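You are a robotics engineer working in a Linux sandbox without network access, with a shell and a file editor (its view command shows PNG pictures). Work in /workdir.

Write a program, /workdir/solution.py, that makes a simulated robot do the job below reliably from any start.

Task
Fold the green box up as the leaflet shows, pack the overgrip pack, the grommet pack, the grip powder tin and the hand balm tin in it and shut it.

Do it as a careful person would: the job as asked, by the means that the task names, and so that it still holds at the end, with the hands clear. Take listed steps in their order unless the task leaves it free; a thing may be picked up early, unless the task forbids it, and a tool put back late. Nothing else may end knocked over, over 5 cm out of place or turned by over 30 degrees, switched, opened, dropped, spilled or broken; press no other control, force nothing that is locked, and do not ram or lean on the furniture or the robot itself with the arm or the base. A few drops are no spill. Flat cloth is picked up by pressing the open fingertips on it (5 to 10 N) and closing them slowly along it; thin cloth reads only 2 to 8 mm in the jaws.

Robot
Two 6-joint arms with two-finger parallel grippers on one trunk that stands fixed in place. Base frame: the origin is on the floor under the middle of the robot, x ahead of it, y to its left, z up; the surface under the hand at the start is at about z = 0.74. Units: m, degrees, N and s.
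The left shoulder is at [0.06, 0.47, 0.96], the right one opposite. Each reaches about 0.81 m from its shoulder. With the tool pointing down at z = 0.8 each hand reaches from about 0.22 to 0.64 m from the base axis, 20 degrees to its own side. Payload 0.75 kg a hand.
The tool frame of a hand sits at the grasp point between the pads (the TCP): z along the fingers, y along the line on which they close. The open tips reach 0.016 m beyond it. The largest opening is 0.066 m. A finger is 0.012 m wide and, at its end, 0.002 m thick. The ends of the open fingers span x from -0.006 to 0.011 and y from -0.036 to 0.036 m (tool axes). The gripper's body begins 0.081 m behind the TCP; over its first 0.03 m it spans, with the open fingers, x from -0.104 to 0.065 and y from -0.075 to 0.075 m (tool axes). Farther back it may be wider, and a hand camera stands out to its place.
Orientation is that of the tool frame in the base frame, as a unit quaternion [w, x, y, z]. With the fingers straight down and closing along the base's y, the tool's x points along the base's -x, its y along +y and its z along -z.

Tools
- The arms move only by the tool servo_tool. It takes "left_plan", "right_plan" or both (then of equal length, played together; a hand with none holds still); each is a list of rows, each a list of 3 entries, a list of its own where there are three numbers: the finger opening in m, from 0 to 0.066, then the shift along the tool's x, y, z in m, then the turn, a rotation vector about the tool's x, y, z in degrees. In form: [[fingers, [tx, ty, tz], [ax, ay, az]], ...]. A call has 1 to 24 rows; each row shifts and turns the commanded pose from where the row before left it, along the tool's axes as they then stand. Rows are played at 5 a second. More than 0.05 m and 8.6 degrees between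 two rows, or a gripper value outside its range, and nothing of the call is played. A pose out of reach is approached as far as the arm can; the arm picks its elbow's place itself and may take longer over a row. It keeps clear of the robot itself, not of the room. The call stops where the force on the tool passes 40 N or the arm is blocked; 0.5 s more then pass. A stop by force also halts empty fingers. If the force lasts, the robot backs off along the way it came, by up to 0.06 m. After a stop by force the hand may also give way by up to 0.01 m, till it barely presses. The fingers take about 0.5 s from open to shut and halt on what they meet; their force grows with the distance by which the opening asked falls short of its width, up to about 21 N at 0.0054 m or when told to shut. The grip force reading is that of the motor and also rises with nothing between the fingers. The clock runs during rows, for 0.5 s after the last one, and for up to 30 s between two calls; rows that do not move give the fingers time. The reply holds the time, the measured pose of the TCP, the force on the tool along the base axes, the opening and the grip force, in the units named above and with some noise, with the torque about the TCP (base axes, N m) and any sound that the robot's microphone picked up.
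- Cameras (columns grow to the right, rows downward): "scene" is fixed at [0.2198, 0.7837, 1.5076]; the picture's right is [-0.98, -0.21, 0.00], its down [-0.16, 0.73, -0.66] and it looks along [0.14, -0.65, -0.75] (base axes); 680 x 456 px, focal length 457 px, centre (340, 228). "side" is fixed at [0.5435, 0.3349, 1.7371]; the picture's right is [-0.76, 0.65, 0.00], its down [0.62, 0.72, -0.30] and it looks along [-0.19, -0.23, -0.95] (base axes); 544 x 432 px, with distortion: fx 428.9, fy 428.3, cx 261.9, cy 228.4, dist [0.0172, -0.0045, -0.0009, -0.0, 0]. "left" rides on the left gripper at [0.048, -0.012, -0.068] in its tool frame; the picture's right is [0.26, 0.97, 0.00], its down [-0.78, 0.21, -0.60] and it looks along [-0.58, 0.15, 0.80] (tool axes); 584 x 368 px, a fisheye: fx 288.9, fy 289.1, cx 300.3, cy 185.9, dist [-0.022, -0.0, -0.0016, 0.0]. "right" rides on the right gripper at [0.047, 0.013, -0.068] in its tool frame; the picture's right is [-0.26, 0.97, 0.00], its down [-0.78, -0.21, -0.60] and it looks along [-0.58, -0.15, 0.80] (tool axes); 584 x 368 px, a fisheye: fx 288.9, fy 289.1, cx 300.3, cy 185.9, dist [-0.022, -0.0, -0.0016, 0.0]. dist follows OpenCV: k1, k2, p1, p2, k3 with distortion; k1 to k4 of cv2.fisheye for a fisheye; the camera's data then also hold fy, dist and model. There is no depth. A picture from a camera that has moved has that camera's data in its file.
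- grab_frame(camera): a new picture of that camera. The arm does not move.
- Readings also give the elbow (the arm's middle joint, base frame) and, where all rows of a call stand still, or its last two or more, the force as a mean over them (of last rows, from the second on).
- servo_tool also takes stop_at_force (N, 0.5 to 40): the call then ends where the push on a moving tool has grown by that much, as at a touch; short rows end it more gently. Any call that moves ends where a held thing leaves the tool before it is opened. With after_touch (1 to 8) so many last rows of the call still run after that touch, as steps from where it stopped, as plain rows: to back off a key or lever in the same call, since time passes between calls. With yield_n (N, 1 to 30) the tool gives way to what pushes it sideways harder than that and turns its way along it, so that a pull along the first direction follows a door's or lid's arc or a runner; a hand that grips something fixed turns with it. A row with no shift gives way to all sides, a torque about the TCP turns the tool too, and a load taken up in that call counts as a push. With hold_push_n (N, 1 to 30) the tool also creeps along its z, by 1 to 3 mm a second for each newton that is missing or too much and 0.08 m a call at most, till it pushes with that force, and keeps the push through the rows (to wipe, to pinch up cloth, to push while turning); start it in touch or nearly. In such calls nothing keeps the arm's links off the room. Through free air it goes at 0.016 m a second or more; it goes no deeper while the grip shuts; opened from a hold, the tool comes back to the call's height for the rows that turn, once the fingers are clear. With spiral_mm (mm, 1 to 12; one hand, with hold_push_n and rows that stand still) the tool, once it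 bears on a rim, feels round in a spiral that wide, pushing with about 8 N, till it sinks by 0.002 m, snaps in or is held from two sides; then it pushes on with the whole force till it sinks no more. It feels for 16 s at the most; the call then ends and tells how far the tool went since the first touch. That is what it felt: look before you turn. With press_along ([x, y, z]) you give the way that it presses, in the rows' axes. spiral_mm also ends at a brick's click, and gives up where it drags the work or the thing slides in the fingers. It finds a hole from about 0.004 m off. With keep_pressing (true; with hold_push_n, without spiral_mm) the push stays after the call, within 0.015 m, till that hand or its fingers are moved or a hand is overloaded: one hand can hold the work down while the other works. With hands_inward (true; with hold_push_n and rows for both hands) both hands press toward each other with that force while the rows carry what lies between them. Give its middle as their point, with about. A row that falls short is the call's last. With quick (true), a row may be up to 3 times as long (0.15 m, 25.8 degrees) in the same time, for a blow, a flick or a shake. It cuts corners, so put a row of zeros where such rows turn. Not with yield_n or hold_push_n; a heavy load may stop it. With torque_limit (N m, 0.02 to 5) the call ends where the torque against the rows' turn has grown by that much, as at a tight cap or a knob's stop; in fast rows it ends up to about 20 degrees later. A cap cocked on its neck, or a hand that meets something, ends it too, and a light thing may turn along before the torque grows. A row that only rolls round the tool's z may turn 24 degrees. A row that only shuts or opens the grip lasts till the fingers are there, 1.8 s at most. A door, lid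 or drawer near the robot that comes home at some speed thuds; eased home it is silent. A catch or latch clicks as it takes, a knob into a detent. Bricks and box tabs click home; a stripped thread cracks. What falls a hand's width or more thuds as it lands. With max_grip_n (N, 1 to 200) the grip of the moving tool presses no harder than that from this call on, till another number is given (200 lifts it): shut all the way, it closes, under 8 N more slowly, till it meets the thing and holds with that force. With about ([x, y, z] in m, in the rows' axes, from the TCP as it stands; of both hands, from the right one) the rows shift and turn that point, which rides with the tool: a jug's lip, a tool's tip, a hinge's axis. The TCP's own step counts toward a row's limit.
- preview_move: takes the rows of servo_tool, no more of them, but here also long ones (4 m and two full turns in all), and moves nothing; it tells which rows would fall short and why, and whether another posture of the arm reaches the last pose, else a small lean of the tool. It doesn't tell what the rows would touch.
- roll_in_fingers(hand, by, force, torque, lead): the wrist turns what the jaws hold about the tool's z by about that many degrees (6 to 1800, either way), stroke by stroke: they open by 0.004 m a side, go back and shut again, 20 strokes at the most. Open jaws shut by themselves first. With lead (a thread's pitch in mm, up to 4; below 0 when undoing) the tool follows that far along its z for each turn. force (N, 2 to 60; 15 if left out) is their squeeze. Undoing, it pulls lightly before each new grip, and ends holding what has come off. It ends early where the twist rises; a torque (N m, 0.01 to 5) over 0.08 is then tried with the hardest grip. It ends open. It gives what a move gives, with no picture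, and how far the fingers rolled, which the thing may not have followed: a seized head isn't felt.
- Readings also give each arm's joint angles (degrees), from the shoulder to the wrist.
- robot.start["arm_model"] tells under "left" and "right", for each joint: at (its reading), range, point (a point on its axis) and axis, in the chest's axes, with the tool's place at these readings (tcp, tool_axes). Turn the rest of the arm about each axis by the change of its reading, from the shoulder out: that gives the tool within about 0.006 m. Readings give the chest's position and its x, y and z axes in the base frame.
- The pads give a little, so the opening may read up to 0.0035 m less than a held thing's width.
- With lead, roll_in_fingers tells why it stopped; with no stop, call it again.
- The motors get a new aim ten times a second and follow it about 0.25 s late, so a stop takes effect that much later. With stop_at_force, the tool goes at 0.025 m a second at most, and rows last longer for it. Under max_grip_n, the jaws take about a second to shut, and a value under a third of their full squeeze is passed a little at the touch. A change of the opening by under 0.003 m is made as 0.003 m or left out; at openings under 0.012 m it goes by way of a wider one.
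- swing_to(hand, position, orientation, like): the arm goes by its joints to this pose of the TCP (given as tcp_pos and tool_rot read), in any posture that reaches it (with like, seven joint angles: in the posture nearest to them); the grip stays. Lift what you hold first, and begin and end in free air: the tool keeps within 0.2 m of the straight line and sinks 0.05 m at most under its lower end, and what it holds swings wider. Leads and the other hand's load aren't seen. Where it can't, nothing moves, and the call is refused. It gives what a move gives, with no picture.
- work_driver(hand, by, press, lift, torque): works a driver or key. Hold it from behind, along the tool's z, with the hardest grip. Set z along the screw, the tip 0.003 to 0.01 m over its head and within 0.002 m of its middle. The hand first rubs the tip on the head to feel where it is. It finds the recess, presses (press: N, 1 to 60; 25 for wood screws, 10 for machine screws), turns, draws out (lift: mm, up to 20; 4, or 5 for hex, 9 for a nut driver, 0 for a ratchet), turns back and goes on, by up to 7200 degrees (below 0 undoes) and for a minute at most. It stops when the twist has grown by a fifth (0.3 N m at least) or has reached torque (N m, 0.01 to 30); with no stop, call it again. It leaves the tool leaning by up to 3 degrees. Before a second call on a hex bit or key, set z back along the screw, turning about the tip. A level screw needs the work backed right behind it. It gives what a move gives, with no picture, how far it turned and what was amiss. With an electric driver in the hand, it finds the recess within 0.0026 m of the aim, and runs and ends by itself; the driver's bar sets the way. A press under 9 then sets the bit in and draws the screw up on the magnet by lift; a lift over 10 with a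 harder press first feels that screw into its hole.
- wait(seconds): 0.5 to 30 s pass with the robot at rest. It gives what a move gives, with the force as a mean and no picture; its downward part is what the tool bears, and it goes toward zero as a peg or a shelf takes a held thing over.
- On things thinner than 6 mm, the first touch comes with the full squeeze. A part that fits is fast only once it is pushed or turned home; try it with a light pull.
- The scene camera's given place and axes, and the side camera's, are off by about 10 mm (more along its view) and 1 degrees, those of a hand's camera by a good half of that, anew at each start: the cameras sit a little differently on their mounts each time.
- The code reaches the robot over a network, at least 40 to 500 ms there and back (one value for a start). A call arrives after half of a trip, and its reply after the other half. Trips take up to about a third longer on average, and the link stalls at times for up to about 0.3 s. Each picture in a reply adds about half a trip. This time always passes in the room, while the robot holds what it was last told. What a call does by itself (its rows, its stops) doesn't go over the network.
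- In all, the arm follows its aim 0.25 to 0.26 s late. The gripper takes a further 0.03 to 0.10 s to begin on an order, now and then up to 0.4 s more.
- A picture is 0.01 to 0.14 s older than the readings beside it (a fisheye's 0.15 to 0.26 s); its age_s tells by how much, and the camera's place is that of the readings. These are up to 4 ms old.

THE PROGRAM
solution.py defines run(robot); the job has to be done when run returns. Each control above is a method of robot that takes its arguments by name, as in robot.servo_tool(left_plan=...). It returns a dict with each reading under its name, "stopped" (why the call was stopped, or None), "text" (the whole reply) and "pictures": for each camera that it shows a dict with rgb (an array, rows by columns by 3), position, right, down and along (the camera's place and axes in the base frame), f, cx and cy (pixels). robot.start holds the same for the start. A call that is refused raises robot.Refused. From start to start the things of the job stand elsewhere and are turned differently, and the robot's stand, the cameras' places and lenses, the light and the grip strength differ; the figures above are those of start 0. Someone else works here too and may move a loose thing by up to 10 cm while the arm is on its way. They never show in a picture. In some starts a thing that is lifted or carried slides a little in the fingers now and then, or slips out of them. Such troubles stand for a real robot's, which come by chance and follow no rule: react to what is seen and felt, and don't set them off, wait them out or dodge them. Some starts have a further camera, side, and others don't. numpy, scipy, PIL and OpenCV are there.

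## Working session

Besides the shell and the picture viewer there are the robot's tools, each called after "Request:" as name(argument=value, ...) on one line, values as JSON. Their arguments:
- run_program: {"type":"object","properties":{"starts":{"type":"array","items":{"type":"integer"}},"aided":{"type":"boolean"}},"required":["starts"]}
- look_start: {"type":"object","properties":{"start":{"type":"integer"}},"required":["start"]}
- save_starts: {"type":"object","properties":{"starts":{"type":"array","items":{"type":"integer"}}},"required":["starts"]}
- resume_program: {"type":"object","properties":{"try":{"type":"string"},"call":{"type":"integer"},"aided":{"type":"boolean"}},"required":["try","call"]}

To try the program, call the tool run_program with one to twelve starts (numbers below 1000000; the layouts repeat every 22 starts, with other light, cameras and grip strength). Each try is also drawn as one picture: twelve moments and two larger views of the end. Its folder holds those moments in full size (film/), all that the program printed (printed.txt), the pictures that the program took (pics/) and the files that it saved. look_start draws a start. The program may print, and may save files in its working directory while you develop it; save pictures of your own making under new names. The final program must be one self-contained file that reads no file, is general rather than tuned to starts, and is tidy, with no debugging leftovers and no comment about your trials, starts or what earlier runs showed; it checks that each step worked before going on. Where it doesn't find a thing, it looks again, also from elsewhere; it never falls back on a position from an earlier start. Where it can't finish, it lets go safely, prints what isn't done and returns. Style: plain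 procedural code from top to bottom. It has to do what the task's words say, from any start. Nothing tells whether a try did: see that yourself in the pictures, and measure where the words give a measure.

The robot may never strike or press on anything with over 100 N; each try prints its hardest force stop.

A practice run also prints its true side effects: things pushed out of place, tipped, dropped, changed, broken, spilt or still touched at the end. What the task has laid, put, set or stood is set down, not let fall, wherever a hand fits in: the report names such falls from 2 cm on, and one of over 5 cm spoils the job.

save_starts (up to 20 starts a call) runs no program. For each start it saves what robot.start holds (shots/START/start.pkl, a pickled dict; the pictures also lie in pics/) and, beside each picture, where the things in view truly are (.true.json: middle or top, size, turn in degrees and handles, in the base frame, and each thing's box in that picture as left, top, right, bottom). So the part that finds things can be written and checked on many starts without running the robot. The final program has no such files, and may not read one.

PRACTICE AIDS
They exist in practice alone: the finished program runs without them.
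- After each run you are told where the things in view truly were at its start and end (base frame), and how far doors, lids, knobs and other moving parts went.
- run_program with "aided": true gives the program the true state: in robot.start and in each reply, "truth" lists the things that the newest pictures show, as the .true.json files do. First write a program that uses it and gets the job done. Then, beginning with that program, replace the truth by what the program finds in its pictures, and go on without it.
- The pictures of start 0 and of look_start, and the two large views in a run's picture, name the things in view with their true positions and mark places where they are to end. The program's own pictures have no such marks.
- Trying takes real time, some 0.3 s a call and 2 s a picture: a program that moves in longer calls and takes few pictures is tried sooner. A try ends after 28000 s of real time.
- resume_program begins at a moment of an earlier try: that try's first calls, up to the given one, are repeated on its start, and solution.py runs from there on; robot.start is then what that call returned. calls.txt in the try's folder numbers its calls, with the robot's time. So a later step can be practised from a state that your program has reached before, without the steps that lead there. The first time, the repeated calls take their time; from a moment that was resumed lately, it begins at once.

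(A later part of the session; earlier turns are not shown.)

View /workdir/v/m.png

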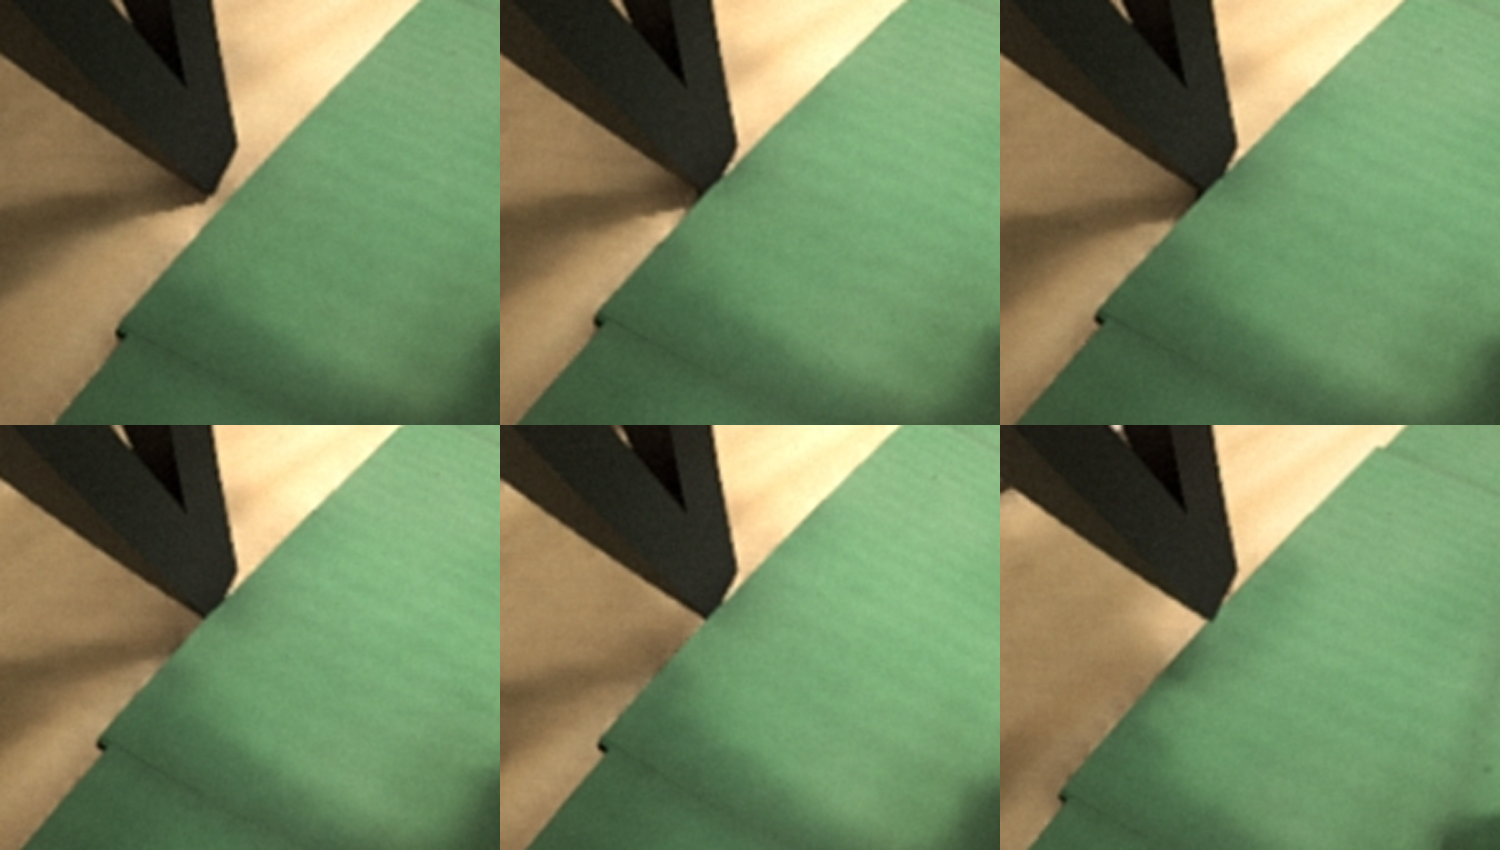

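```bash
cd /workdir; ls; wc -l src/* dev/*
```

```text
dev
last
mk
mont.py
off.py
out
pics
plot.py
poses1.pkl
runs
shots
solution.py
src
start0
summ.py
t1.py
t10.py
t11.py
t12.py
t2.py
t3.py
t4.py
t5.py
t6.py
t7.py
t8.py
t9.py
v
   83 src/a_geom.py
  181 src/b_arm.py
   81 src/c_box.py
  193 src/d_see.py
   11 src/e_util.py
   40 dev/base.py
   34 dev/cam.py
   26 dev/dbg.py
   46 dev/e2.py
   39 dev/e3.py
   24 dev/outline.py
   31 dev/x1.py
   14 dev/x2.py
  803 total
```

```bash
cd /workdir; cat src/a_geom.py src/b_arm.py
```

```text
import cv2
import numpy as np
from scipy.ndimage import gaussian_filter1d

X, Y, Z = np.eye(3)
TABLE = 0.74
HANDS = ("left", "right")
OPEN = 0.066
DOWN = np.diag([-1.0, 1.0, -1.0])

# What the program knows at the moment: readings, commands and estimates.
S = {}


# ---------------------------------------------------------------- geometry

def turn(vector):
    """Rotation matrix of a rotation vector in degrees."""
    return cv2.Rodrigues(np.radians(np.asarray(vector, float)))[0]


def turn_of(R):
    """Rotation vector, in degrees, of a rotation matrix."""
    skew = np.array([R[2, 1] - R[1, 2], R[0, 2] - R[2, 0], R[1, 0] - R[0, 1]]) / 2
    if np.trace(R) > 2.999999:
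        return np.degrees(skew)
    return np.degrees(cv2.Rodrigues(R)[0].ravel())


def unit(v):
    v = np.asarray(v, float)
    return v / (np.linalg.norm(v, axis=-1, keepdims=True) + 1e-12)


def sin(angle):
    return np.sin(np.radians(angle))


def cos(angle):
    return np.cos(np.radians(angle))


def atan(y, x):
    return np.degrees(np.arctan2(y, x))


def wrap(angle, period=360.0):
    return (angle + period / 2) % period - period / 2


def given_pose(pic):
    """The camera's place and axes as the picture states them."""
    u, _, vt = np.linalg.svd(np.array([pic["right"], pic["down"], pic["along"]], float).T)
    return np.array(pic["position"], float), u @ vt


def project(pic, pose, points):
    """Pixels at which a camera at this pose sees the points."""
    x, y, z = np.moveaxis((np.asarray(points) - pose[0]) @ pose[1], -1, 0)
    k = pic.get("dist")
    if pic.get("model") == "fisheye":
        r = np.hypot(x, y) + 1e-12
        t = np.arctan2(r, z)
        t2 = np.minimum(t, 1.5) ** 2
        scale = t * (1 + t2 * (k[0] + t2 * (k[1] + t2 * (k[2] + t2 * k[3])))) / r
        u, v = x * scale, y * scale
    else:
        u, v = x / np.maximum(z, 1e-4), y / np.maximum(z, 1e-4)
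        if k is not None:
            r2 = np.minimum(u * u + v * v, 2.0)
            scale = 1 + r2 * (k[0] + r2 * (k[1] + r2 * k[4]))
            du = 2 * k[2] * u * v + k[3] * (r2 + 2 * u * u)
            dv = 2 * k[3] * u * v + k[2] * (r2 + 2 * v * v)
            u, v = u * scale + du * (r2 < 2), v * scale + dv * (r2 < 2)
    return np.stack([pic["cx"] + pic["f"] * u, pic["cy"] + pic.get("fy", pic["f"]) * v], -1)


def sample(image, pixels):
    """The image's values at a grid of pixel positions; black outside it."""
    at = np.clip(pixels, -9, 9999).astype(np.float32)
    return cv2.remap(image.astype(np.float32), at[..., 0], at[..., 1], cv2.INTER_LINEAR)


# ---------------------------------------------------------------- the arms

SHOULDER = {"left": np.array([0.06, 0.47, 0.96]), "right": np.array([0.06, -0.47, 0.96])}
UPPER, FORE, WRIST, CRANK = 0.3058, 0.300, 0.1997, 11.22
TIP = np.array([0.004, 0.0, 0.0153])          # middle of the shut fingers' end, tool axes
STICK = np.array([0.2, 1.15, 0.5, 0.12, 0.22, 0.15])       # degrees a joint trails by friction
SAG = np.array([0.0, 0.165, 0.07, 0.6, 0.4, 0.0])          # degrees per N m of weight
GIVE = np.array([0.25, 0.2, 0.2, 0.7, 0.6, 1.0])           # degrees per N m of push


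def joint_frames(q):
    """Elbow and wrist (from the shoulder), the joints' axes, and the tool's axes."""
    waist = turn(Z * q[0])
    fore = waist @ turn(Y * (q[1] + q[2]))
    roll = fore @ turn(Z * q[3])
    R = roll @ turn(Y * q[4]) @ turn(Z * q[5])
    elbow = waist @ [sin(q[1] + CRANK), 0, cos(q[1] + CRANK)] * UPPER
    axes = np.array([Z, waist[:, 1], waist[:, 1], fore[:, 2], roll[:, 1], R[:, 2]])
    return elbow, elbow + fore[:, 2] * FORE, axes, R


def forward(hand, q):
    _, wrist, _, R = joint_frames(q)
    return SHOULDER[hand] + wrist + R[:, 2] * WRIST, R


def inverse(hand, p, R):
    """Joint angles for a tool pose; beyond reach the elbow's angle runs out of its range."""
    wrist = p - WRIST * R[:, 2] - SHOULDER[hand]
    span = np.linalg.norm(wrist)
    d = min(span, UPPER + FORE - 1e-4)
    heading, slope = atan(wrist[1], wrist[0]), atan(np.hypot(*wrist[:2]), wrist[2])
    a = np.degrees(np.arccos((UPPER ** 2 + d * d - FORE ** 2) / (2 * UPPER * d)))
    b = np.degrees(np.arccos((FORE ** 2 + d * d - UPPER ** 2) / (2 * FORE * d)))
    W = (turn(Z * heading) @ turn(Y * (slope + b))).T @ R
    return np.array([heading, slope - a - CRANK, a + b + CRANK - 1000 * (span - d),
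                     atan(W[1, 2], W[0, 2]), atan(np.hypot(*W[:2, 2]), W[2, 2]), atan(W[2, 1], -W[2, 0])])


def jacobian(q):
    """Tool shift (m) and turn (degrees) for one degree of each joint."""
    elbow, wrist, axes, R = joint_frames(q)
    levers = wrist + R[:, 2] * WRIST - np.array([0 * Z, 0 * Z, elbow, wrist, wrist, wrist])
    return np.vstack([np.radians(np.cross(axes, levers).T), axes.T])


def weight_on(q):
    """Rough torque of the arm's own weight on each joint."""
    elbow, wrist, axes, R = joint_frames(q)
    hand = 0.85 * R @ [-0.01, 0, 0.085]
    fore = hand + 1.27 * (wrist - elbow)
    whole = fore + 2.13 * elbow
    return (np.cross([whole, whole, fore, hand, hand, hand], -9.81 * Z) * axes).sum(1)


def true_pose(hand, q, x=None):
    """Where the tool really is at these joint readings, by the calibration."""
    c = (S["x"] if x is None else x)[PART[hand]]
    p, R = forward(hand, q + c[:6] + c[6:12] * weight_on(q))
    stand = turn(c[15:18])
    return SHOULDER[hand] + stand @ (p - SHOULDER[hand]) + c[12:15], stand @ R


def joints_for(hand, p, R):
    """The joint readings at which the tool really is at this pose."""
    c = S["x"][PART[hand]]
    stand = turn(c[15:18])
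    q = inverse(hand, SHOULDER[hand] + stand.T @ (p - c[12:15] - SHOULDER[hand]), stand.T @ R)
    return q - c[:6] - c[6:12] * weight_on(q)


def leeway(q):
    """Degrees by which a posture stays inside the comfortable range of the joints."""
    return min(67.5 - q[1], q[2] - 23, 170 - q[2], q[4] - 8, 121 - q[4], 110 - abs(q[3]), 168 - abs(q[5]))


def take_readings(reply):
    S["reply"] = reply
    for hand, side in zip(HANDS, (-1, 1)):
        q = np.delete(reply[hand + "_joint angles"], 2) * np.array([side, 1, 1, side, 1, side])
        J = jacobian(q)[:3] * 400
        miss = (reply[hand + "_tcp_pos"] - forward(hand, q)[0]) * 400
        S[hand]["q"] = q + np.linalg.solve(J.T @ J + np.eye(6), J.T @ miss)
        S[hand]["opening"] = reply[hand + "_opening"]


def tip_pose(hand):
    """Measured place of the fingers' end, and the tool's axes."""
    p, R = true_pose(hand, S[hand]["q"])
    return p + R @ TIP, R


def restart_command(hand, rise, doubt):
    """Take the measured pose, raised a little, as the commanded one."""
    arm = S[hand]
    p, R = forward(hand, arm["q"])
    arm["command"] = (p + rise * Z, R)
    arm["doubt"] = np.diag([doubt] * 3 + [100 * doubt] * 3) ** 2
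    arm["aim"] = (*tip_pose(hand), arm["aim"][2] if "aim" in arm else OPEN, np.zeros(3))
    arm["aim_q"] = arm["q"]
    arm["lead"] = np.zeros(6)


def trim_command(hand):
    """Learn from a free move where the commanded pose really stands."""
    arm = S[hand]
    J = jacobian(arm["q"])
    noise = J @ np.diag([0.15, 0.25, 0.3, 0.25, 0.25, 0.3]) ** 2 @ J.T + np.diag([7e-4] * 3 + [0.05] * 3) ** 2
    doubt = arm["doubt"] + np.diag([2e-4] * 3 + [0.02] * 3) ** 2
    (p, R), (p0, R0) = forward(hand, arm["q"]), forward(hand, arm["aim_q"])
    miss = np.r_[p - p0, turn_of(R @ R0.T)]
    noise *= max(1.0, miss @ np.linalg.solve(doubt + noise, miss) / 12)
    gain = doubt @ np.linalg.inv(doubt + noise)
    shift = gain @ miss
    arm["doubt"] = doubt - gain @ doubt
    arm["command"] = (arm["command"][0] + shift[:3], turn(shift[3:]) @ arm["command"][1])


def between(a, b, t):
    """The aim (tip, axes, opening, push) a part t of the way from a to b."""
    return (a[0] + t * (b[0] - a[0]), a[1] @ turn(t * turn_of(a[1].T @ b[1])),
            a[2] + t * (b[2] - a[2]), a[3] + t * (b[3] - a[3]))


def row_for(hand, aim):
    """The servo row that takes the hand to an aim, ahead of friction, sag and the wanted push."""
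    arm = S[hand]
    tip, axes, opening, push = aim
    q = joints_for(hand, tip - axes @ TIP, axes)
    torque = np.degrees(jacobian(q)[:3].T @ push)
    growth = np.degrees(jacobian(q)[:3].T @ (push - arm["aim"][3]))
    arm["lead"] = np.clip(arm["lead"] + (q - arm["aim_q"] + GIVE * growth) / 0.08, -1, 1)
    p, R = forward(hand, q + STICK * arm["lead"] - SAG * weight_on(q) + GIVE * torque)
    p0, R0 = arm["command"]
    shift, spin = R0.T @ (p - p0), turn_of(R0.T @ R)
    shift /= max(1.0, np.linalg.norm(shift) / 0.049)
    spin /= max(1.0, np.linalg.norm(spin) / 8.5)
    arm.update(command=(p0 + R0 @ shift, R0 @ turn(spin)), aim=aim, aim_q=q)
    return [float(np.clip(opening, 0, OPEN)), shift.tolist(), spin.tolist()]


def play(tracks, free=True, **options):
    """Take the hands through their aims, one a row."""
    for hand, track in tracks.items():
        if min(leeway(joints_for(hand, tip - R @ TIP, R)) for tip, R, _, _ in track) < -4:
            raise RuntimeError(f"the {hand} hand does not reach")
    count = max(map(len, tracks.values()))
    for first in range(0, count, 24):
        rows = range(first, min(count, first + 24))
        plans = {hand + "_plan": [row_for(hand, track[min(i, len(track) - 1)]) for i in rows]
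                 for hand, track in tracks.items()}
        take_readings(S["robot"].servo_tool(**plans, **options))
        if S["reply"]["stopped"] or "out of reach" in S["reply"]["text"]:
            for hand in tracks:
                restart_command(hand, 0.0, 0.008)
            return False
    if free:
        for hand in tracks:
            trim_command(hand)
    return True


def track_through(hand, aims, step):
    """Rows' aims along straight lines through the given ones; what an aim leaves out stays."""
    last, track = S[hand]["aim"], []
    for aim in aims:
        aim = tuple(old if new is None else np.asarray(new, float)
                    for old, new in zip(last, (*aim, None, None, None)))
        count = int(max(np.linalg.norm(aim[0] - last[0]) / step,
                        np.linalg.norm(turn_of(last[1].T @ aim[1])) / 7)) + 1
        track += [between(last, aim, (i + 1) / count) for i in range(count)]
        last = aim
    return track


def move(hand, *aims, step=0.025, free=True, **options):
    """Move one hand through aims: (tip, axes, opening, push)."""
    track = track_through(hand, aims, step)
    return play({hand: track + track[-1:]}, free, **options)
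```

```bash
cd /workdir; cat src/c_box.py src/d_see.py src/e_util.py
```

```text
# ---------------------------------------------------------------- the box

# The flat blank in mm: x across it, y from the front wall to the lid, the floor's middle at 0.
# A panel: its parent, a point on its crease, the crease's axis, and its outline (anticlockwise).
def both_sides(half):
    return half + [(-x, y) for x, y in half[::-1]]


def mirrored(outline, sx, sy):
    return [(sx * x, sy * y) for x, y in outline[::sx * sy]]


SIDE = [(86.5, -73.3), (139.7, -73.3), (139.7, 73.3), (86.5, 73.3)]
EAR = [(137.8, 73.3), (137.8, 113), (128.3, 133.2), (89.5, 133.2), (89.5, 73.3)]
WING = [(82.5, 135.7), (94, 139.6), (104.4, 148.6), (112.9, 159.4), (120.3, 171.8), (127.2, 186),
        (127.2, 249), (82.5, 266.2)]
PANELS = {
    "floor": (None, (0, 0), Z, both_sides([(86.5, -76.5), (86.5, 76.5)])),
    "front wall": ("floor", (0, -76.5), -X, both_sides([(86, -129.5), (86, -76.5)])),
    "wall top": ("front wall", (0, -129.5), -X, both_sides([(83.7, -136.3), (83.7, -129.5)])),
    "inner wall": ("wall top", (0, -136.3), -X, both_sides([(81, -188.3), (83.7, -136.3)])),
    "back wall": ("floor", (0, 76.5), X, both_sides([(86, 76.5), (86, 129.4)])),
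    "lid": ("back wall", (0, 129.4), X, both_sides([(82.5, 129.4), (82.5, 272.5)])),
    "lid flap": ("lid", (0, 272.5), X, both_sides([(77.4, 272.5), (65.7, 317.6)])),
}
for flank, sx in (("left", -1), ("right", 1)):
    PANELS[flank + " side"] = ("floor", (86.5 * sx, 0), -sx * Y, mirrored(SIDE, sx, 1))
    PANELS[flank + " front ear"] = (flank + " side", (0, -73.3), -X, mirrored(EAR, sx, -1))
    PANELS[flank + " back ear"] = (flank + " side", (0, 73.3), X, mirrored(EAR, sx, 1))
    PANELS[flank + " lid wing"] = ("lid", (82.5 * sx, 0), -sx * Y, mirrored(WING, sx, 1))
CREASES = list(PANELS)[1:]
CARD = 0.003

# The estimate S["x"], with covariance S["P"]: the box's x, y and heading, its creases' angles, for
# each arm its joints' offsets and give, its stand and its camera's mount, and the fixed cameras.
PART = {"box": slice(0, 3), "creases": slice(3, 17), "left": slice(17, 41), "right": slice(41, 65),
        "scene": slice(65, 71), "side": slice(71, 77), "jitter": slice(77, 83)}
INDEX = {name: 3 + i for i, name in enumerate(CREASES)}
ARM_DOUBT = ([1.5] * 6 + [1e-4, 0.04, 0.08, 0.3, 0.3, 1e-4] + [0.004] * 3 + [0.4] * 3
             + [0.005] * 3 + [0.4] * 3)
CAMERA_DOUBT = [0.012] * 3 + [1.0] * 3
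JITTER = [0.0005] * 3 + [0.1] * 3


def box_axes():
    return turn(Z * S["x"][2])


def at(x, y, z):
    """Base-frame place of a point given in mm in the box's axes, z from the table."""
    return np.r_[S["x"][:2], TABLE] + box_axes() @ [x, y, z] / 1000


def in_box(point):
    return (np.asarray(point) - at(0, 0, 0)) @ box_axes() * 1000


def angle(crease):
    return S["x"][INDEX[crease]]


def panel_frames(x):
    """For each panel the (origin, axes) that take points of the flat blank to the base frame."""
    frames = {"floor": (np.array([x[0], x[1], TABLE + CARD / 2]), turn(Z * x[2]))}
    for name in CREASES:
        parent, point, axis, _ = PANELS[name]
        origin, R = frames[parent]
        pivot = np.r_[point, 0] / 1000
        folded = R @ turn(axis * x[INDEX[name]])
        frames[name] = (origin + R @ pivot - folded @ pivot, folded)
    return frames


def loosen(index, doubt, value=None):
    """Admit that parts of the estimate may have changed."""
    index = np.arange(len(S["x"]))[index]
    S["P"][index, index] += np.square(doubt)
    if value is not None:
        S["x"][index] = value


# ---------------------------------------------------------------- seeing

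def rim_points():
    """Points along the panels' cut edges: panel's number, place in the flat blank, outward way."""
    rims = []
    for number, (name, (_, _, _, outline)) in enumerate(PANELS.items()):
        corners = np.array(outline, float)
        for a, b in zip(corners, np.roll(corners, -1, 0)):
            length = np.linalg.norm(b - a)
            out = np.array([b[1] - a[1], a[0] - b[0]]) / length
            for t in np.linspace(3 / length, 1 - 3 / length, int(length / 4)):
                p = a + t * (b - a)
                if name == "inner wall" and out[1] < -0.9 and 28 < abs(p[0]) < 68:
                    if not 34 < abs(p[0]) < 62:
                        continue
                    p = p + 3 * out
                beyond = tuple(p + 0.5 * out)
                if all(cv2.pointPolygonTest(np.float32(o), beyond, False) < 0 for _, _, _, o in PANELS.values()):
                    rims.append((number, np.r_[p, 0] / 1000, np.r_[out, 0]))
    return [np.array(column) for column in zip(*rims)]


RIM_PANEL, RIM_AT, RIM_OUT = rim_points()


def mount(hand, x):
    """The hand camera's place and axes in the tool frame."""
    p, R = S[hand]["mount"]
    c = x[PART[hand]]
    return p + c[18:21], turn(c[21:24]) @ R


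def camera_pose(pic, x=None):
    x = S["x"] if x is None else x
    name = pic["name"]
    if name in HANDS:
        (p, R), (mp, mR) = true_pose(name, pic["q"][name], x), mount(name, x)
        p, R, c = p + R @ mp, R @ mR, x[PART["jitter"]]
    else:
        (p, R), c = given_pose(pic), x[PART[name]]
    return p + c[:3], turn(c[3:]) @ R


def tagged(pic, name):
    return dict(pic, name=name, q={hand: S[hand]["q"] for hand in HANDS},
                opening={hand: S[hand]["opening"] for hand in HANDS})


def picture(name):
    if name in HANDS:
        take_readings(S["robot"].wait(seconds=0.5))
    return tagged(S["robot"].grab_frame(camera=name)["pictures"][name], name)


def greenness(rgb):
    return (rgb[..., 1] - np.maximum(rgb[..., 0], rgb[..., 2] * 0.95)) / (rgb[..., 1] + rgb[..., 0] + 10.0)


def cross_cuts(pic, pose, points, along, out, reach):
    """Colours across edges, every half pixel from inside out, and pixels moved per metre of the point."""
    uv = project(pic, pose, points)
    slopes = np.stack([project(pic, pose, points + 1e-5 * e) - uv for e in np.eye(3)], -1) / 1e-5
    normal = unit(np.einsum("nij,nj->ni", slopes, along))[:, ::-1] * [1, -1]
    normal *= np.where(np.einsum("ni,nij,nj->n", normal, slopes, out) < 0, -1, 1)[:, None]
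    steps = np.arange(-reach - 5, reach + 5.1, 0.5)
    colours = sample(pic["rgb"], uv[:, None] + normal[:, None] * steps[:, None])
    return colours, np.einsum("ni,nij->nj", normal, slopes)


def strongest(rise, allowed, least):
    """Offset, in pixels, of the best allowed peak in each cut, and whether there is one."""
    middle = rise.shape[1] // 2
    offsets = (np.arange(rise.shape[1]) - middle) / 2
    before, after = np.roll(rise, 1, 1), np.roll(rise, -1, 1)
    peaks = allowed & (rise >= before) & (rise >= after) & (rise > least) & (abs(offsets) <= offsets[-1] - 5)
    best = (np.arange(len(rise)), (rise * peaks / (1 + 2 * (offsets / offsets[-1]) ** 2)).argmax(1))
    fine = 0.25 * (before - after)[best] / ((before - 2 * rise + after)[best] - 1e-9)
    return offsets[best[1]] + fine, peaks[best]


def finger_edges(pic, x, reach):
    """Misses between the fingers' modelled and seen outlines, and their slopes by the estimate."""
    hand = pic["name"]
    half = pic["opening"][hand] * 500
    lines = []
    for side in (-1, 1):
        for start, way, lengths, out in (
                ((-0.8, half - 0.1, 15.3), (-0.365, 0.101, -1), np.arange(2, 56, 3), -X),
                ((8.8, half + 2.4, 15.3), (0.201, 0.428, -1), np.arange(3, 46, 3), X),
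                ((-0.8, half - 0.1, 15.3), (1, 0, 0), np.arange(2, 8.1, 1.5), Z)):
            start, way = np.array(start) * [1, side, 1], np.array(way) * [1, side, 1]
            lines += [((start + s * way) / 1000, way, out) for s in lengths]
    points, along, out = map(np.array, zip(*lines))
    pose = mount(hand, x)
    colours, pull = cross_cuts(pic, pose, points, along, out, reach)
    light = colours[..., 1]
    allowed = (np.roll(light, 8, 1) < 80) & (np.roll(light, -8, 1) > 65)
    miss, found = strongest(gaussian_filter1d(light, 1.5, axis=1, order=1), allowed, 3)
    H = np.zeros((len(points), len(x)))
    H[:, PART[hand]][:, 18:] = -np.c_[pull, np.radians(np.cross(points - pose[0], pull))]
    return miss[found], H[found]


def camera_slopes(pic, x):
    """Shift and turn of the camera for a change in each part of the estimate."""
    p, R = camera_pose(pic, x)
    slopes = np.zeros((6, len(x)))
    for i in np.r_[PART[pic["name"]], PART["jitter"]]:
        p1, R1 = camera_pose(pic, x + 1e-4 * (np.arange(len(x)) == i))
        slopes[:, i] = np.r_[p1 - p, turn_of(R1 @ R.T)] / 1e-4
    return slopes


def box_edges(pic, x, reach):
    """Misses between the card's modelled and seen edges, and their slopes by the estimate."""
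    pose, frames = camera_pose(pic, x), panel_frames(x)
    origins, axes = (np.array([frames[name][i] for name in PANELS])[RIM_PANEL] for i in (0, 1))
    points = origins + np.einsum("nij,nj->ni", axes, RIM_AT)
    out = np.einsum("nij,nj->ni", axes, RIM_OUT)
    sight = unit(pose[0] - points)
    face = axes[:, :, 2] * np.sign((axes[:, :, 2] * sight).sum(1))[:, None]
    points = points - face * CARD / 2 * np.sign((out * sight).sum(1))[:, None]
    colours, pull = cross_cuts(pic, pose, points, np.cross(out, face), out, reach)
    green = greenness(colours)
    allowed = (np.roll(green, 9, 1) > 0.07) & (np.roll(green, -7, 1) < 0.02) & (np.roll(colours[..., 0], -7, 1) > 80)
    miss, found = strongest(gaussian_filter1d(colours[..., 0], 1.5, axis=1, order=1), allowed, 2)
    found &= ~((abs(abs(RIM_AT[:, 0]) - 0.087) < 0.004) & (abs(RIM_AT[:, 1]) < 0.14))
    H = -np.c_[pull, np.radians(np.cross(points - pose[0], pull))] @ pic["slopes"]
    H[:, :2] = pull[:, :2]
    for number, name in enumerate(PANELS):
        on = RIM_PANEL == number
        while name:
            parent, point, axis, _ = PANELS[name]
            origin, R = frames[name]
            swing = np.cross(R @ axis, points[on] - origin - R @ np.r_[point, 0] / 1000)
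            H[on, INDEX.get(name, 2)] = np.radians((swing * pull[on]).sum(1))
            name = parent
    return miss[found], H[found]


def fit(pic, edges, reaches):
    """Correct the estimate so that modelled edges fall on seen ones; returns how many then do."""
    jitter = PART["jitter"]
    S["P"][jitter], S["P"][:, jitter] = 0, 0
    loosen(jitter, JITTER, 0)
    pic["slopes"] = camera_slopes(pic, S["x"])
    root = np.linalg.cholesky(S["P"])
    u = np.zeros(len(root))
    for reach in reaches:
        miss, H = edges(pic, S["x"] + root @ u, reach)
        H = H @ root
        wanted = miss + H @ u
        for width in (reach, reach / 2, reach / 4, reach / 5, reach / 5):
            weight = 1 / (1 + ((wanted - H @ u) / width) ** 2) / max(1, reach / 5) ** 2
            knowledge = np.eye(len(u)) + H.T @ (H * weight[:, None])
            u = np.linalg.solve(knowledge, H.T @ (weight * wanted))
    S["x"] = S["x"] + root @ u
    S["P"] = root @ np.linalg.solve(knowledge, root.T)
    return int((abs(wanted - H @ u) < 1.2).sum()), len(miss)


def find_blank(pics):
    """Rough place and heading of the flat blank, from pictures laid onto the table."""
    cell = 0.005
    gx, gy = np.meshgrid(np.arange(-0.2, 1.1, cell), np.arange(-0.9, 1.0, cell))
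    votes = np.zeros(gx.shape, np.float32)
    for pic in pics:
        rgb = sample(pic["rgb"], project(pic, camera_pose(pic), np.stack([gx, gy, 0 * gx + TABLE], -1)))
        votes += (greenness(rgb) > 0.07) * 1.0 - ((greenness(rgb) < 0.02) & (rgb[..., 0] > 110))
    best = (0, None)
    for heading in range(-180, 180, 3):
        stencil = np.zeros((141, 141), np.float32)
        for _, _, _, outline in PANELS.values():
            corners = np.array(outline) / 1000 / cell @ turn(Z * heading)[:2, :2].T + 70
            cv2.fillPoly(stencil, [np.int32(corners.round())], 1.0)
        _, score, _, (i, j) = cv2.minMaxLoc(cv2.matchTemplate(votes, stencil, cv2.TM_CCORR) / stencil.sum())
        if score > best[0]:
            best = (score, (gx[j + 70, i + 70], gy[j + 70, i + 70], heading))
    return best


def begin(robot):
    S.clear()
    S.update(robot=robot, left={}, right={}, x=np.zeros(83))
    S["P"] = np.diag([0.03, 0.03, 5] + [0.05] * 14 + ARM_DOUBT * 2 + CAMERA_DOUBT * 2 + JITTER) ** 2
    S["fixed"] = [name for name in ("scene", "side") if name in robot.start["pictures"]]
    take_readings(robot.start)
    for hand in HANDS:
        (p, R), (cp, cR) = forward(hand, S[hand]["q"]), given_pose(robot.start["pictures"][hand])
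        S[hand]["mount"] = (R.T @ (cp - p), R.T @ cR)
        restart_command(hand, 0.008, 0.008)


# ---------------------------------------------------------------- getting ready

def attitude(heading, pitch=0.0, roll=0.0, twist=0.0):
    """Tool axes: pointing down, then pitched towards a heading and rolled (fingertips to its left)."""
    return turn(Z * heading) @ turn(X * roll) @ turn(-Y * pitch) @ turn(Z * twist) @ DOWN


def bearing(hand, point):
    return atan(*(point - SHOULDER[hand])[1::-1])
```

```bash
cd /workdir; cat dev/dbg.py dev/x1.py dev/x2.py mk out last off.py mont.py plot.py
```

```text
import pickle, sys, os
np.set_printoptions(precision=1,suppress=True,linewidth=200)
SHORT={'front wall':'F','wall top':'T','inner wall':'I','back wall':'B','lid':'Lid','lid flap':'Fl','left side':'LS','right side':'RS','left front ear':'LFE','left back ear':'LBE','right front ear':'RFE','right back ear':'RBE','left lid wing':'LW','right lid wing':'RW'}
def truth_of(reply):
    return {t['name'].replace('green box ',''):t for t in reply.get('truth') or []}
def tell(tag,cam='side',hand=None):
    T=truth_of(S['robot'].grab_frame(camera=cam)) if cam else truth_of(S['reply'])
    b=T.get('green box',{})
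    s=' '.join(f"{SHORT[n]}={T[n]['now']:.0f}" for n in SHORT if n in T and abs(T[n]['now'])>0.4)
    e=''
    if hand: e=f"tip {in_box(tip_pose(hand)[0])} miss {in_box(tip_pose(hand)[0])-in_box(S[hand]['aim'][0])} F {np.array(S['reply'][hand+'_contact_force']).round(0)} g {S[hand]['opening']*1000:.0f}"+(f" q {S[hand]['q'].round(0)} dq {S[hand]['q']-S[hand]['aim_q']} lead {S[hand]['lead']}" if VERB else '')
    print(f"[{S['reply']['t']:.0f}] {tag}: box {in_box(b['centre']).round(0) if b else None} {b.get('yaw')} {b.get('tilt')} | {s} | {e}",S['reply']['stopped'] or '',[v for k,v in S['reply'].items() if 'sound' in k or 'heard' in k] or '')
    return T
def save(name):
    pickle.dump({k:v for k,v in S.items() if k!='robot'},open(name+'.pkl','wb')); print('saved',name,'t',S['reply']['t'])
def load(robot,path):
    S.clear(); S.update(pickle.load(open(path,'rb'))); S['robot']=robot

VERB=False
def quiet(f):
    def g(robot):
        try: f(robot)
        except Exception:
            import traceback; print(traceback.format_exc()[-700:])
        print('='*1600)
    return g
def setup(robot):
    begin(robot)
    pics=[tagged(p,n) for n,p in robot.start['pictures'].items()]
    print([fit(p,finger_edges,(40,25,12,6,3,3)) for p in pics if p['name'] in HANDS])
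    S['x'][:3]=find_blank(pics)[1]
    print([fit(p,box_edges,(25,15,8,4,3)) for p in pics])
    for h,o,sg in(('left','right',1),('right','left',-1)):
        move(o,([0.3,-sg*0.42,1.0],attitude(sg*15)),step=0.04)
        for (x,y,z),pitch,roll,tw in(((0,110,110),-5,0,-70),((-30,100,80),25,10,-30),((-30,80,90),0,0,70),((-20,120,80),35,-10,50),((0,100,70),5,0,0)):
            p=at(x,sg*y,z); R=attitude(bearing(h,p),pitch+5*(sg<0),sg*roll,sg*tw)
            move(h,(p,R)); pic=picture(h); n=fit(pic,finger_edges,(4,3)),fit(pic,box_edges,(25,12,6,3,3))
            print(h,n,'miss',1000*(forward(h,S[h]['q'])[0]-forward(h,S[h]['aim_q'])[0]))
    print(S['x'][:3]*[1000,1000,1])
def run(robot):
    setup(robot)
    yaw=S['x'][2]
    RR=attitude(yaw+90,35); RL=attitude(yaw-90,25,-12)
    move('right',(at(0,-55,40),RR)); tell('r',None,'right')
    move('left',(at(113,40,80),RL)); tell('l','scene','left')
    save('s1')
    for z in(12,8,6,4,2,0,-2):
        move('right',(at(0,-55,z),),step=0.005,free=z>7); tell(f'z{z}',None,'right')
    p=tip_pose('right')[0]; move('right',(p,None,None,-10*Z),free=False); tell('press',None,'right')
    s=np.sign(RL[:,1]@box_axes()[:,0]); off=RL[:,1]*s*0.033
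    for z in(12,6,3,1,-1,-3):
        move('left',(at(146,40,z)-off,),step=0.005,free=z>5); tell(f'z{z} {in_box(tip_pose("left")[0]+off)}',None,'left')
    robot.grab_frame(camera='left')
    for x,z in((141,-1),(137,-1),(136,2),(136,6),(135,12),(132,20),(129,27)):
        move('left',(at(x,40,z)-off,),step=0.003,free=False); tell(f'{x,z} {in_box(tip_pose("left")[0]+off)}','left','left')
    robot.grab_frame(camera='right');robot.grab_frame(camera='scene')
    move('left',(at(150,40,27)-off,),step=0.005); tell('released','left','left')
def run(robot):
    global VERB
    load(robot,'/workdir/runs/006_start1/s1.pkl')
    yaw=S['x'][2]
    RR=attitude(yaw+90,35); RL=attitude(yaw-90,25,-12)
    move('right',(at(0,-55,8),),(at(0,-55,6.5),None,None,-12*Z),step=0.005,free=False); tell('press',None,'right')
    s=np.sign(RL[:,1]@box_axes()[:,0]); off=RL[:,1]*s*0.033
    VERB=True
    for z in(30,27,24,21,18,15,12,9,6,3,1):
        move('left',(at(146,40,z)-off,),step=0.005,free=False); tell(f'z{z}',None,'left')
    VERB=False
    for x,z in((141,0),(137,0),(135,2),(134,6),(133,12),(130,20),(127,27)):
        move('left',(at(x,40,z)-off,),step=0.003,free=False); tell(f'{x,z} {in_box(tip_pose("left")[0]+off)}','left','left')
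    move('left',(at(150,40,27)-off,),step=0.005); tell('released','left','left')
#!/bin/bash
cat src/*.py dev/dbg.py $@ > solution.py; echo "run=quiet(run)" >> solution.py
#!/bin/bash
d=$(./last); echo $d $(date +%H:%M); sed 's/  */ /g;s/====*//' $d/printed.txt
#!/bin/bash
d=$(ls -d /workdir/runs/* | tail -1); echo $d
import glob,json,types,time
for f in sorted(glob.glob('/workdir/src/*.py'))+['/workdir/dev/dbg.py']: exec(compile(open(f).read(),f,'exec'))
from plot import *
def readpic(f):
    p=json.load(open(f[:-4]+'.json')); p['rgb']=cv2.imread(f)[...,::-1].copy(); h=p['name']=f[:-4].split('_')[-1]
    if h in HANDS:
        cp,cR=given_pose(p); mp,mR=S[h]['mount']; R=cR@mR.T; S[h]['q']=inverse(h,cp-R@mp,R)
    return tagged(p,h)
import cv2,sys,numpy as np
# mont.py out cols scale files... ; prefix r: rotates by 180
out,cols,sc=sys.argv[1],int(sys.argv[2]),float(sys.argv[3])
ims=[]
for f in sys.argv[4:]:
    im=cv2.imread(f)
    if ('left' in f or 'right' in f) : im=im[::-1,::-1].copy()
    im=cv2.resize(im,None,fx=sc,fy=sc,interpolation=cv2.INTER_CUBIC if sc>1 else cv2.INTER_AREA)
    cv2.putText(im,f.split('/')[-1][:-4],(5,18),0,0.55,(0,255,255),1); ims.append(im)
H=max(i.shape[0] for i in ims);W=max(i.shape[1] for i in ims)
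rows=(len(ims)+cols-1)//cols
M=np.zeros((rows*H,cols*W,3),np.uint8)
for k,i in enumerate(ims): M[k//cols*H:k//cols*H+i.shape[0],k%cols*W:k%cols*W+i.shape[1]]=i
cv2.imwrite(out,M)
import cv2,numpy as np
COL=[(255,0,0),(0,0,255),(0,160,0),(0,0,0),(200,0,200),(0,160,200)]
def plot(series,title='',W=420,H=260,line=False):
    im=np.full((H,W,3),255,np.uint8); xs=np.concatenate([np.ravel(s[0]) for s in series]); ys=np.concatenate([np.ravel(s[1]) for s in series])
    x0,x1,y0,y1=xs.min(),xs.max()+1e-9,ys.min(),ys.max()+1e-9
    f=lambda x,y:(int(40+(x-x0)/(x1-x0)*(W-50)),int(H-20-(y-y0)/(y1-y0)*(H-40)))
    for t in np.linspace(0,1,5):
        x=x0+t*(x1-x0);y=y0+t*(y1-y0); cv2.line(im,f(x,y0),f(x,y1),(225,)*3); cv2.line(im,f(x0,y),f(x1,y),(225,)*3)
        cv2.putText(im,'%.3g'%x,(f(x,y0)[0]-20,H-5),0,0.35,0); cv2.putText(im,'%.3g'%y,(0,f(x0,y)[1]),0,0.35,0)
    for s,c in zip(series,COL*9):
        pts=[f(x,y) for x,y in zip(*s)]
        for p in pts: cv2.circle(im,p,2,c,-1)
        if line and pts: cv2.polylines(im,[np.array(pts)],False,c)
    cv2.putText(im,title,(50,13),0,0.45,0); return im
def grid(ims,c,f='v/m.png'):
    H=max(i.shape[0] for i in ims);W=max(i.shape[1] for i in ims); M=np.zeros(((len(ims)+c-1)//c*H,c*W,3),np.uint8)
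    for k,i in enumerate(ims): M[k//c*H:k//c*H+i.shape[0],k%c*W:k%c*W+i.shape[1]]=i
    cv2.imwrite(f,M)
```

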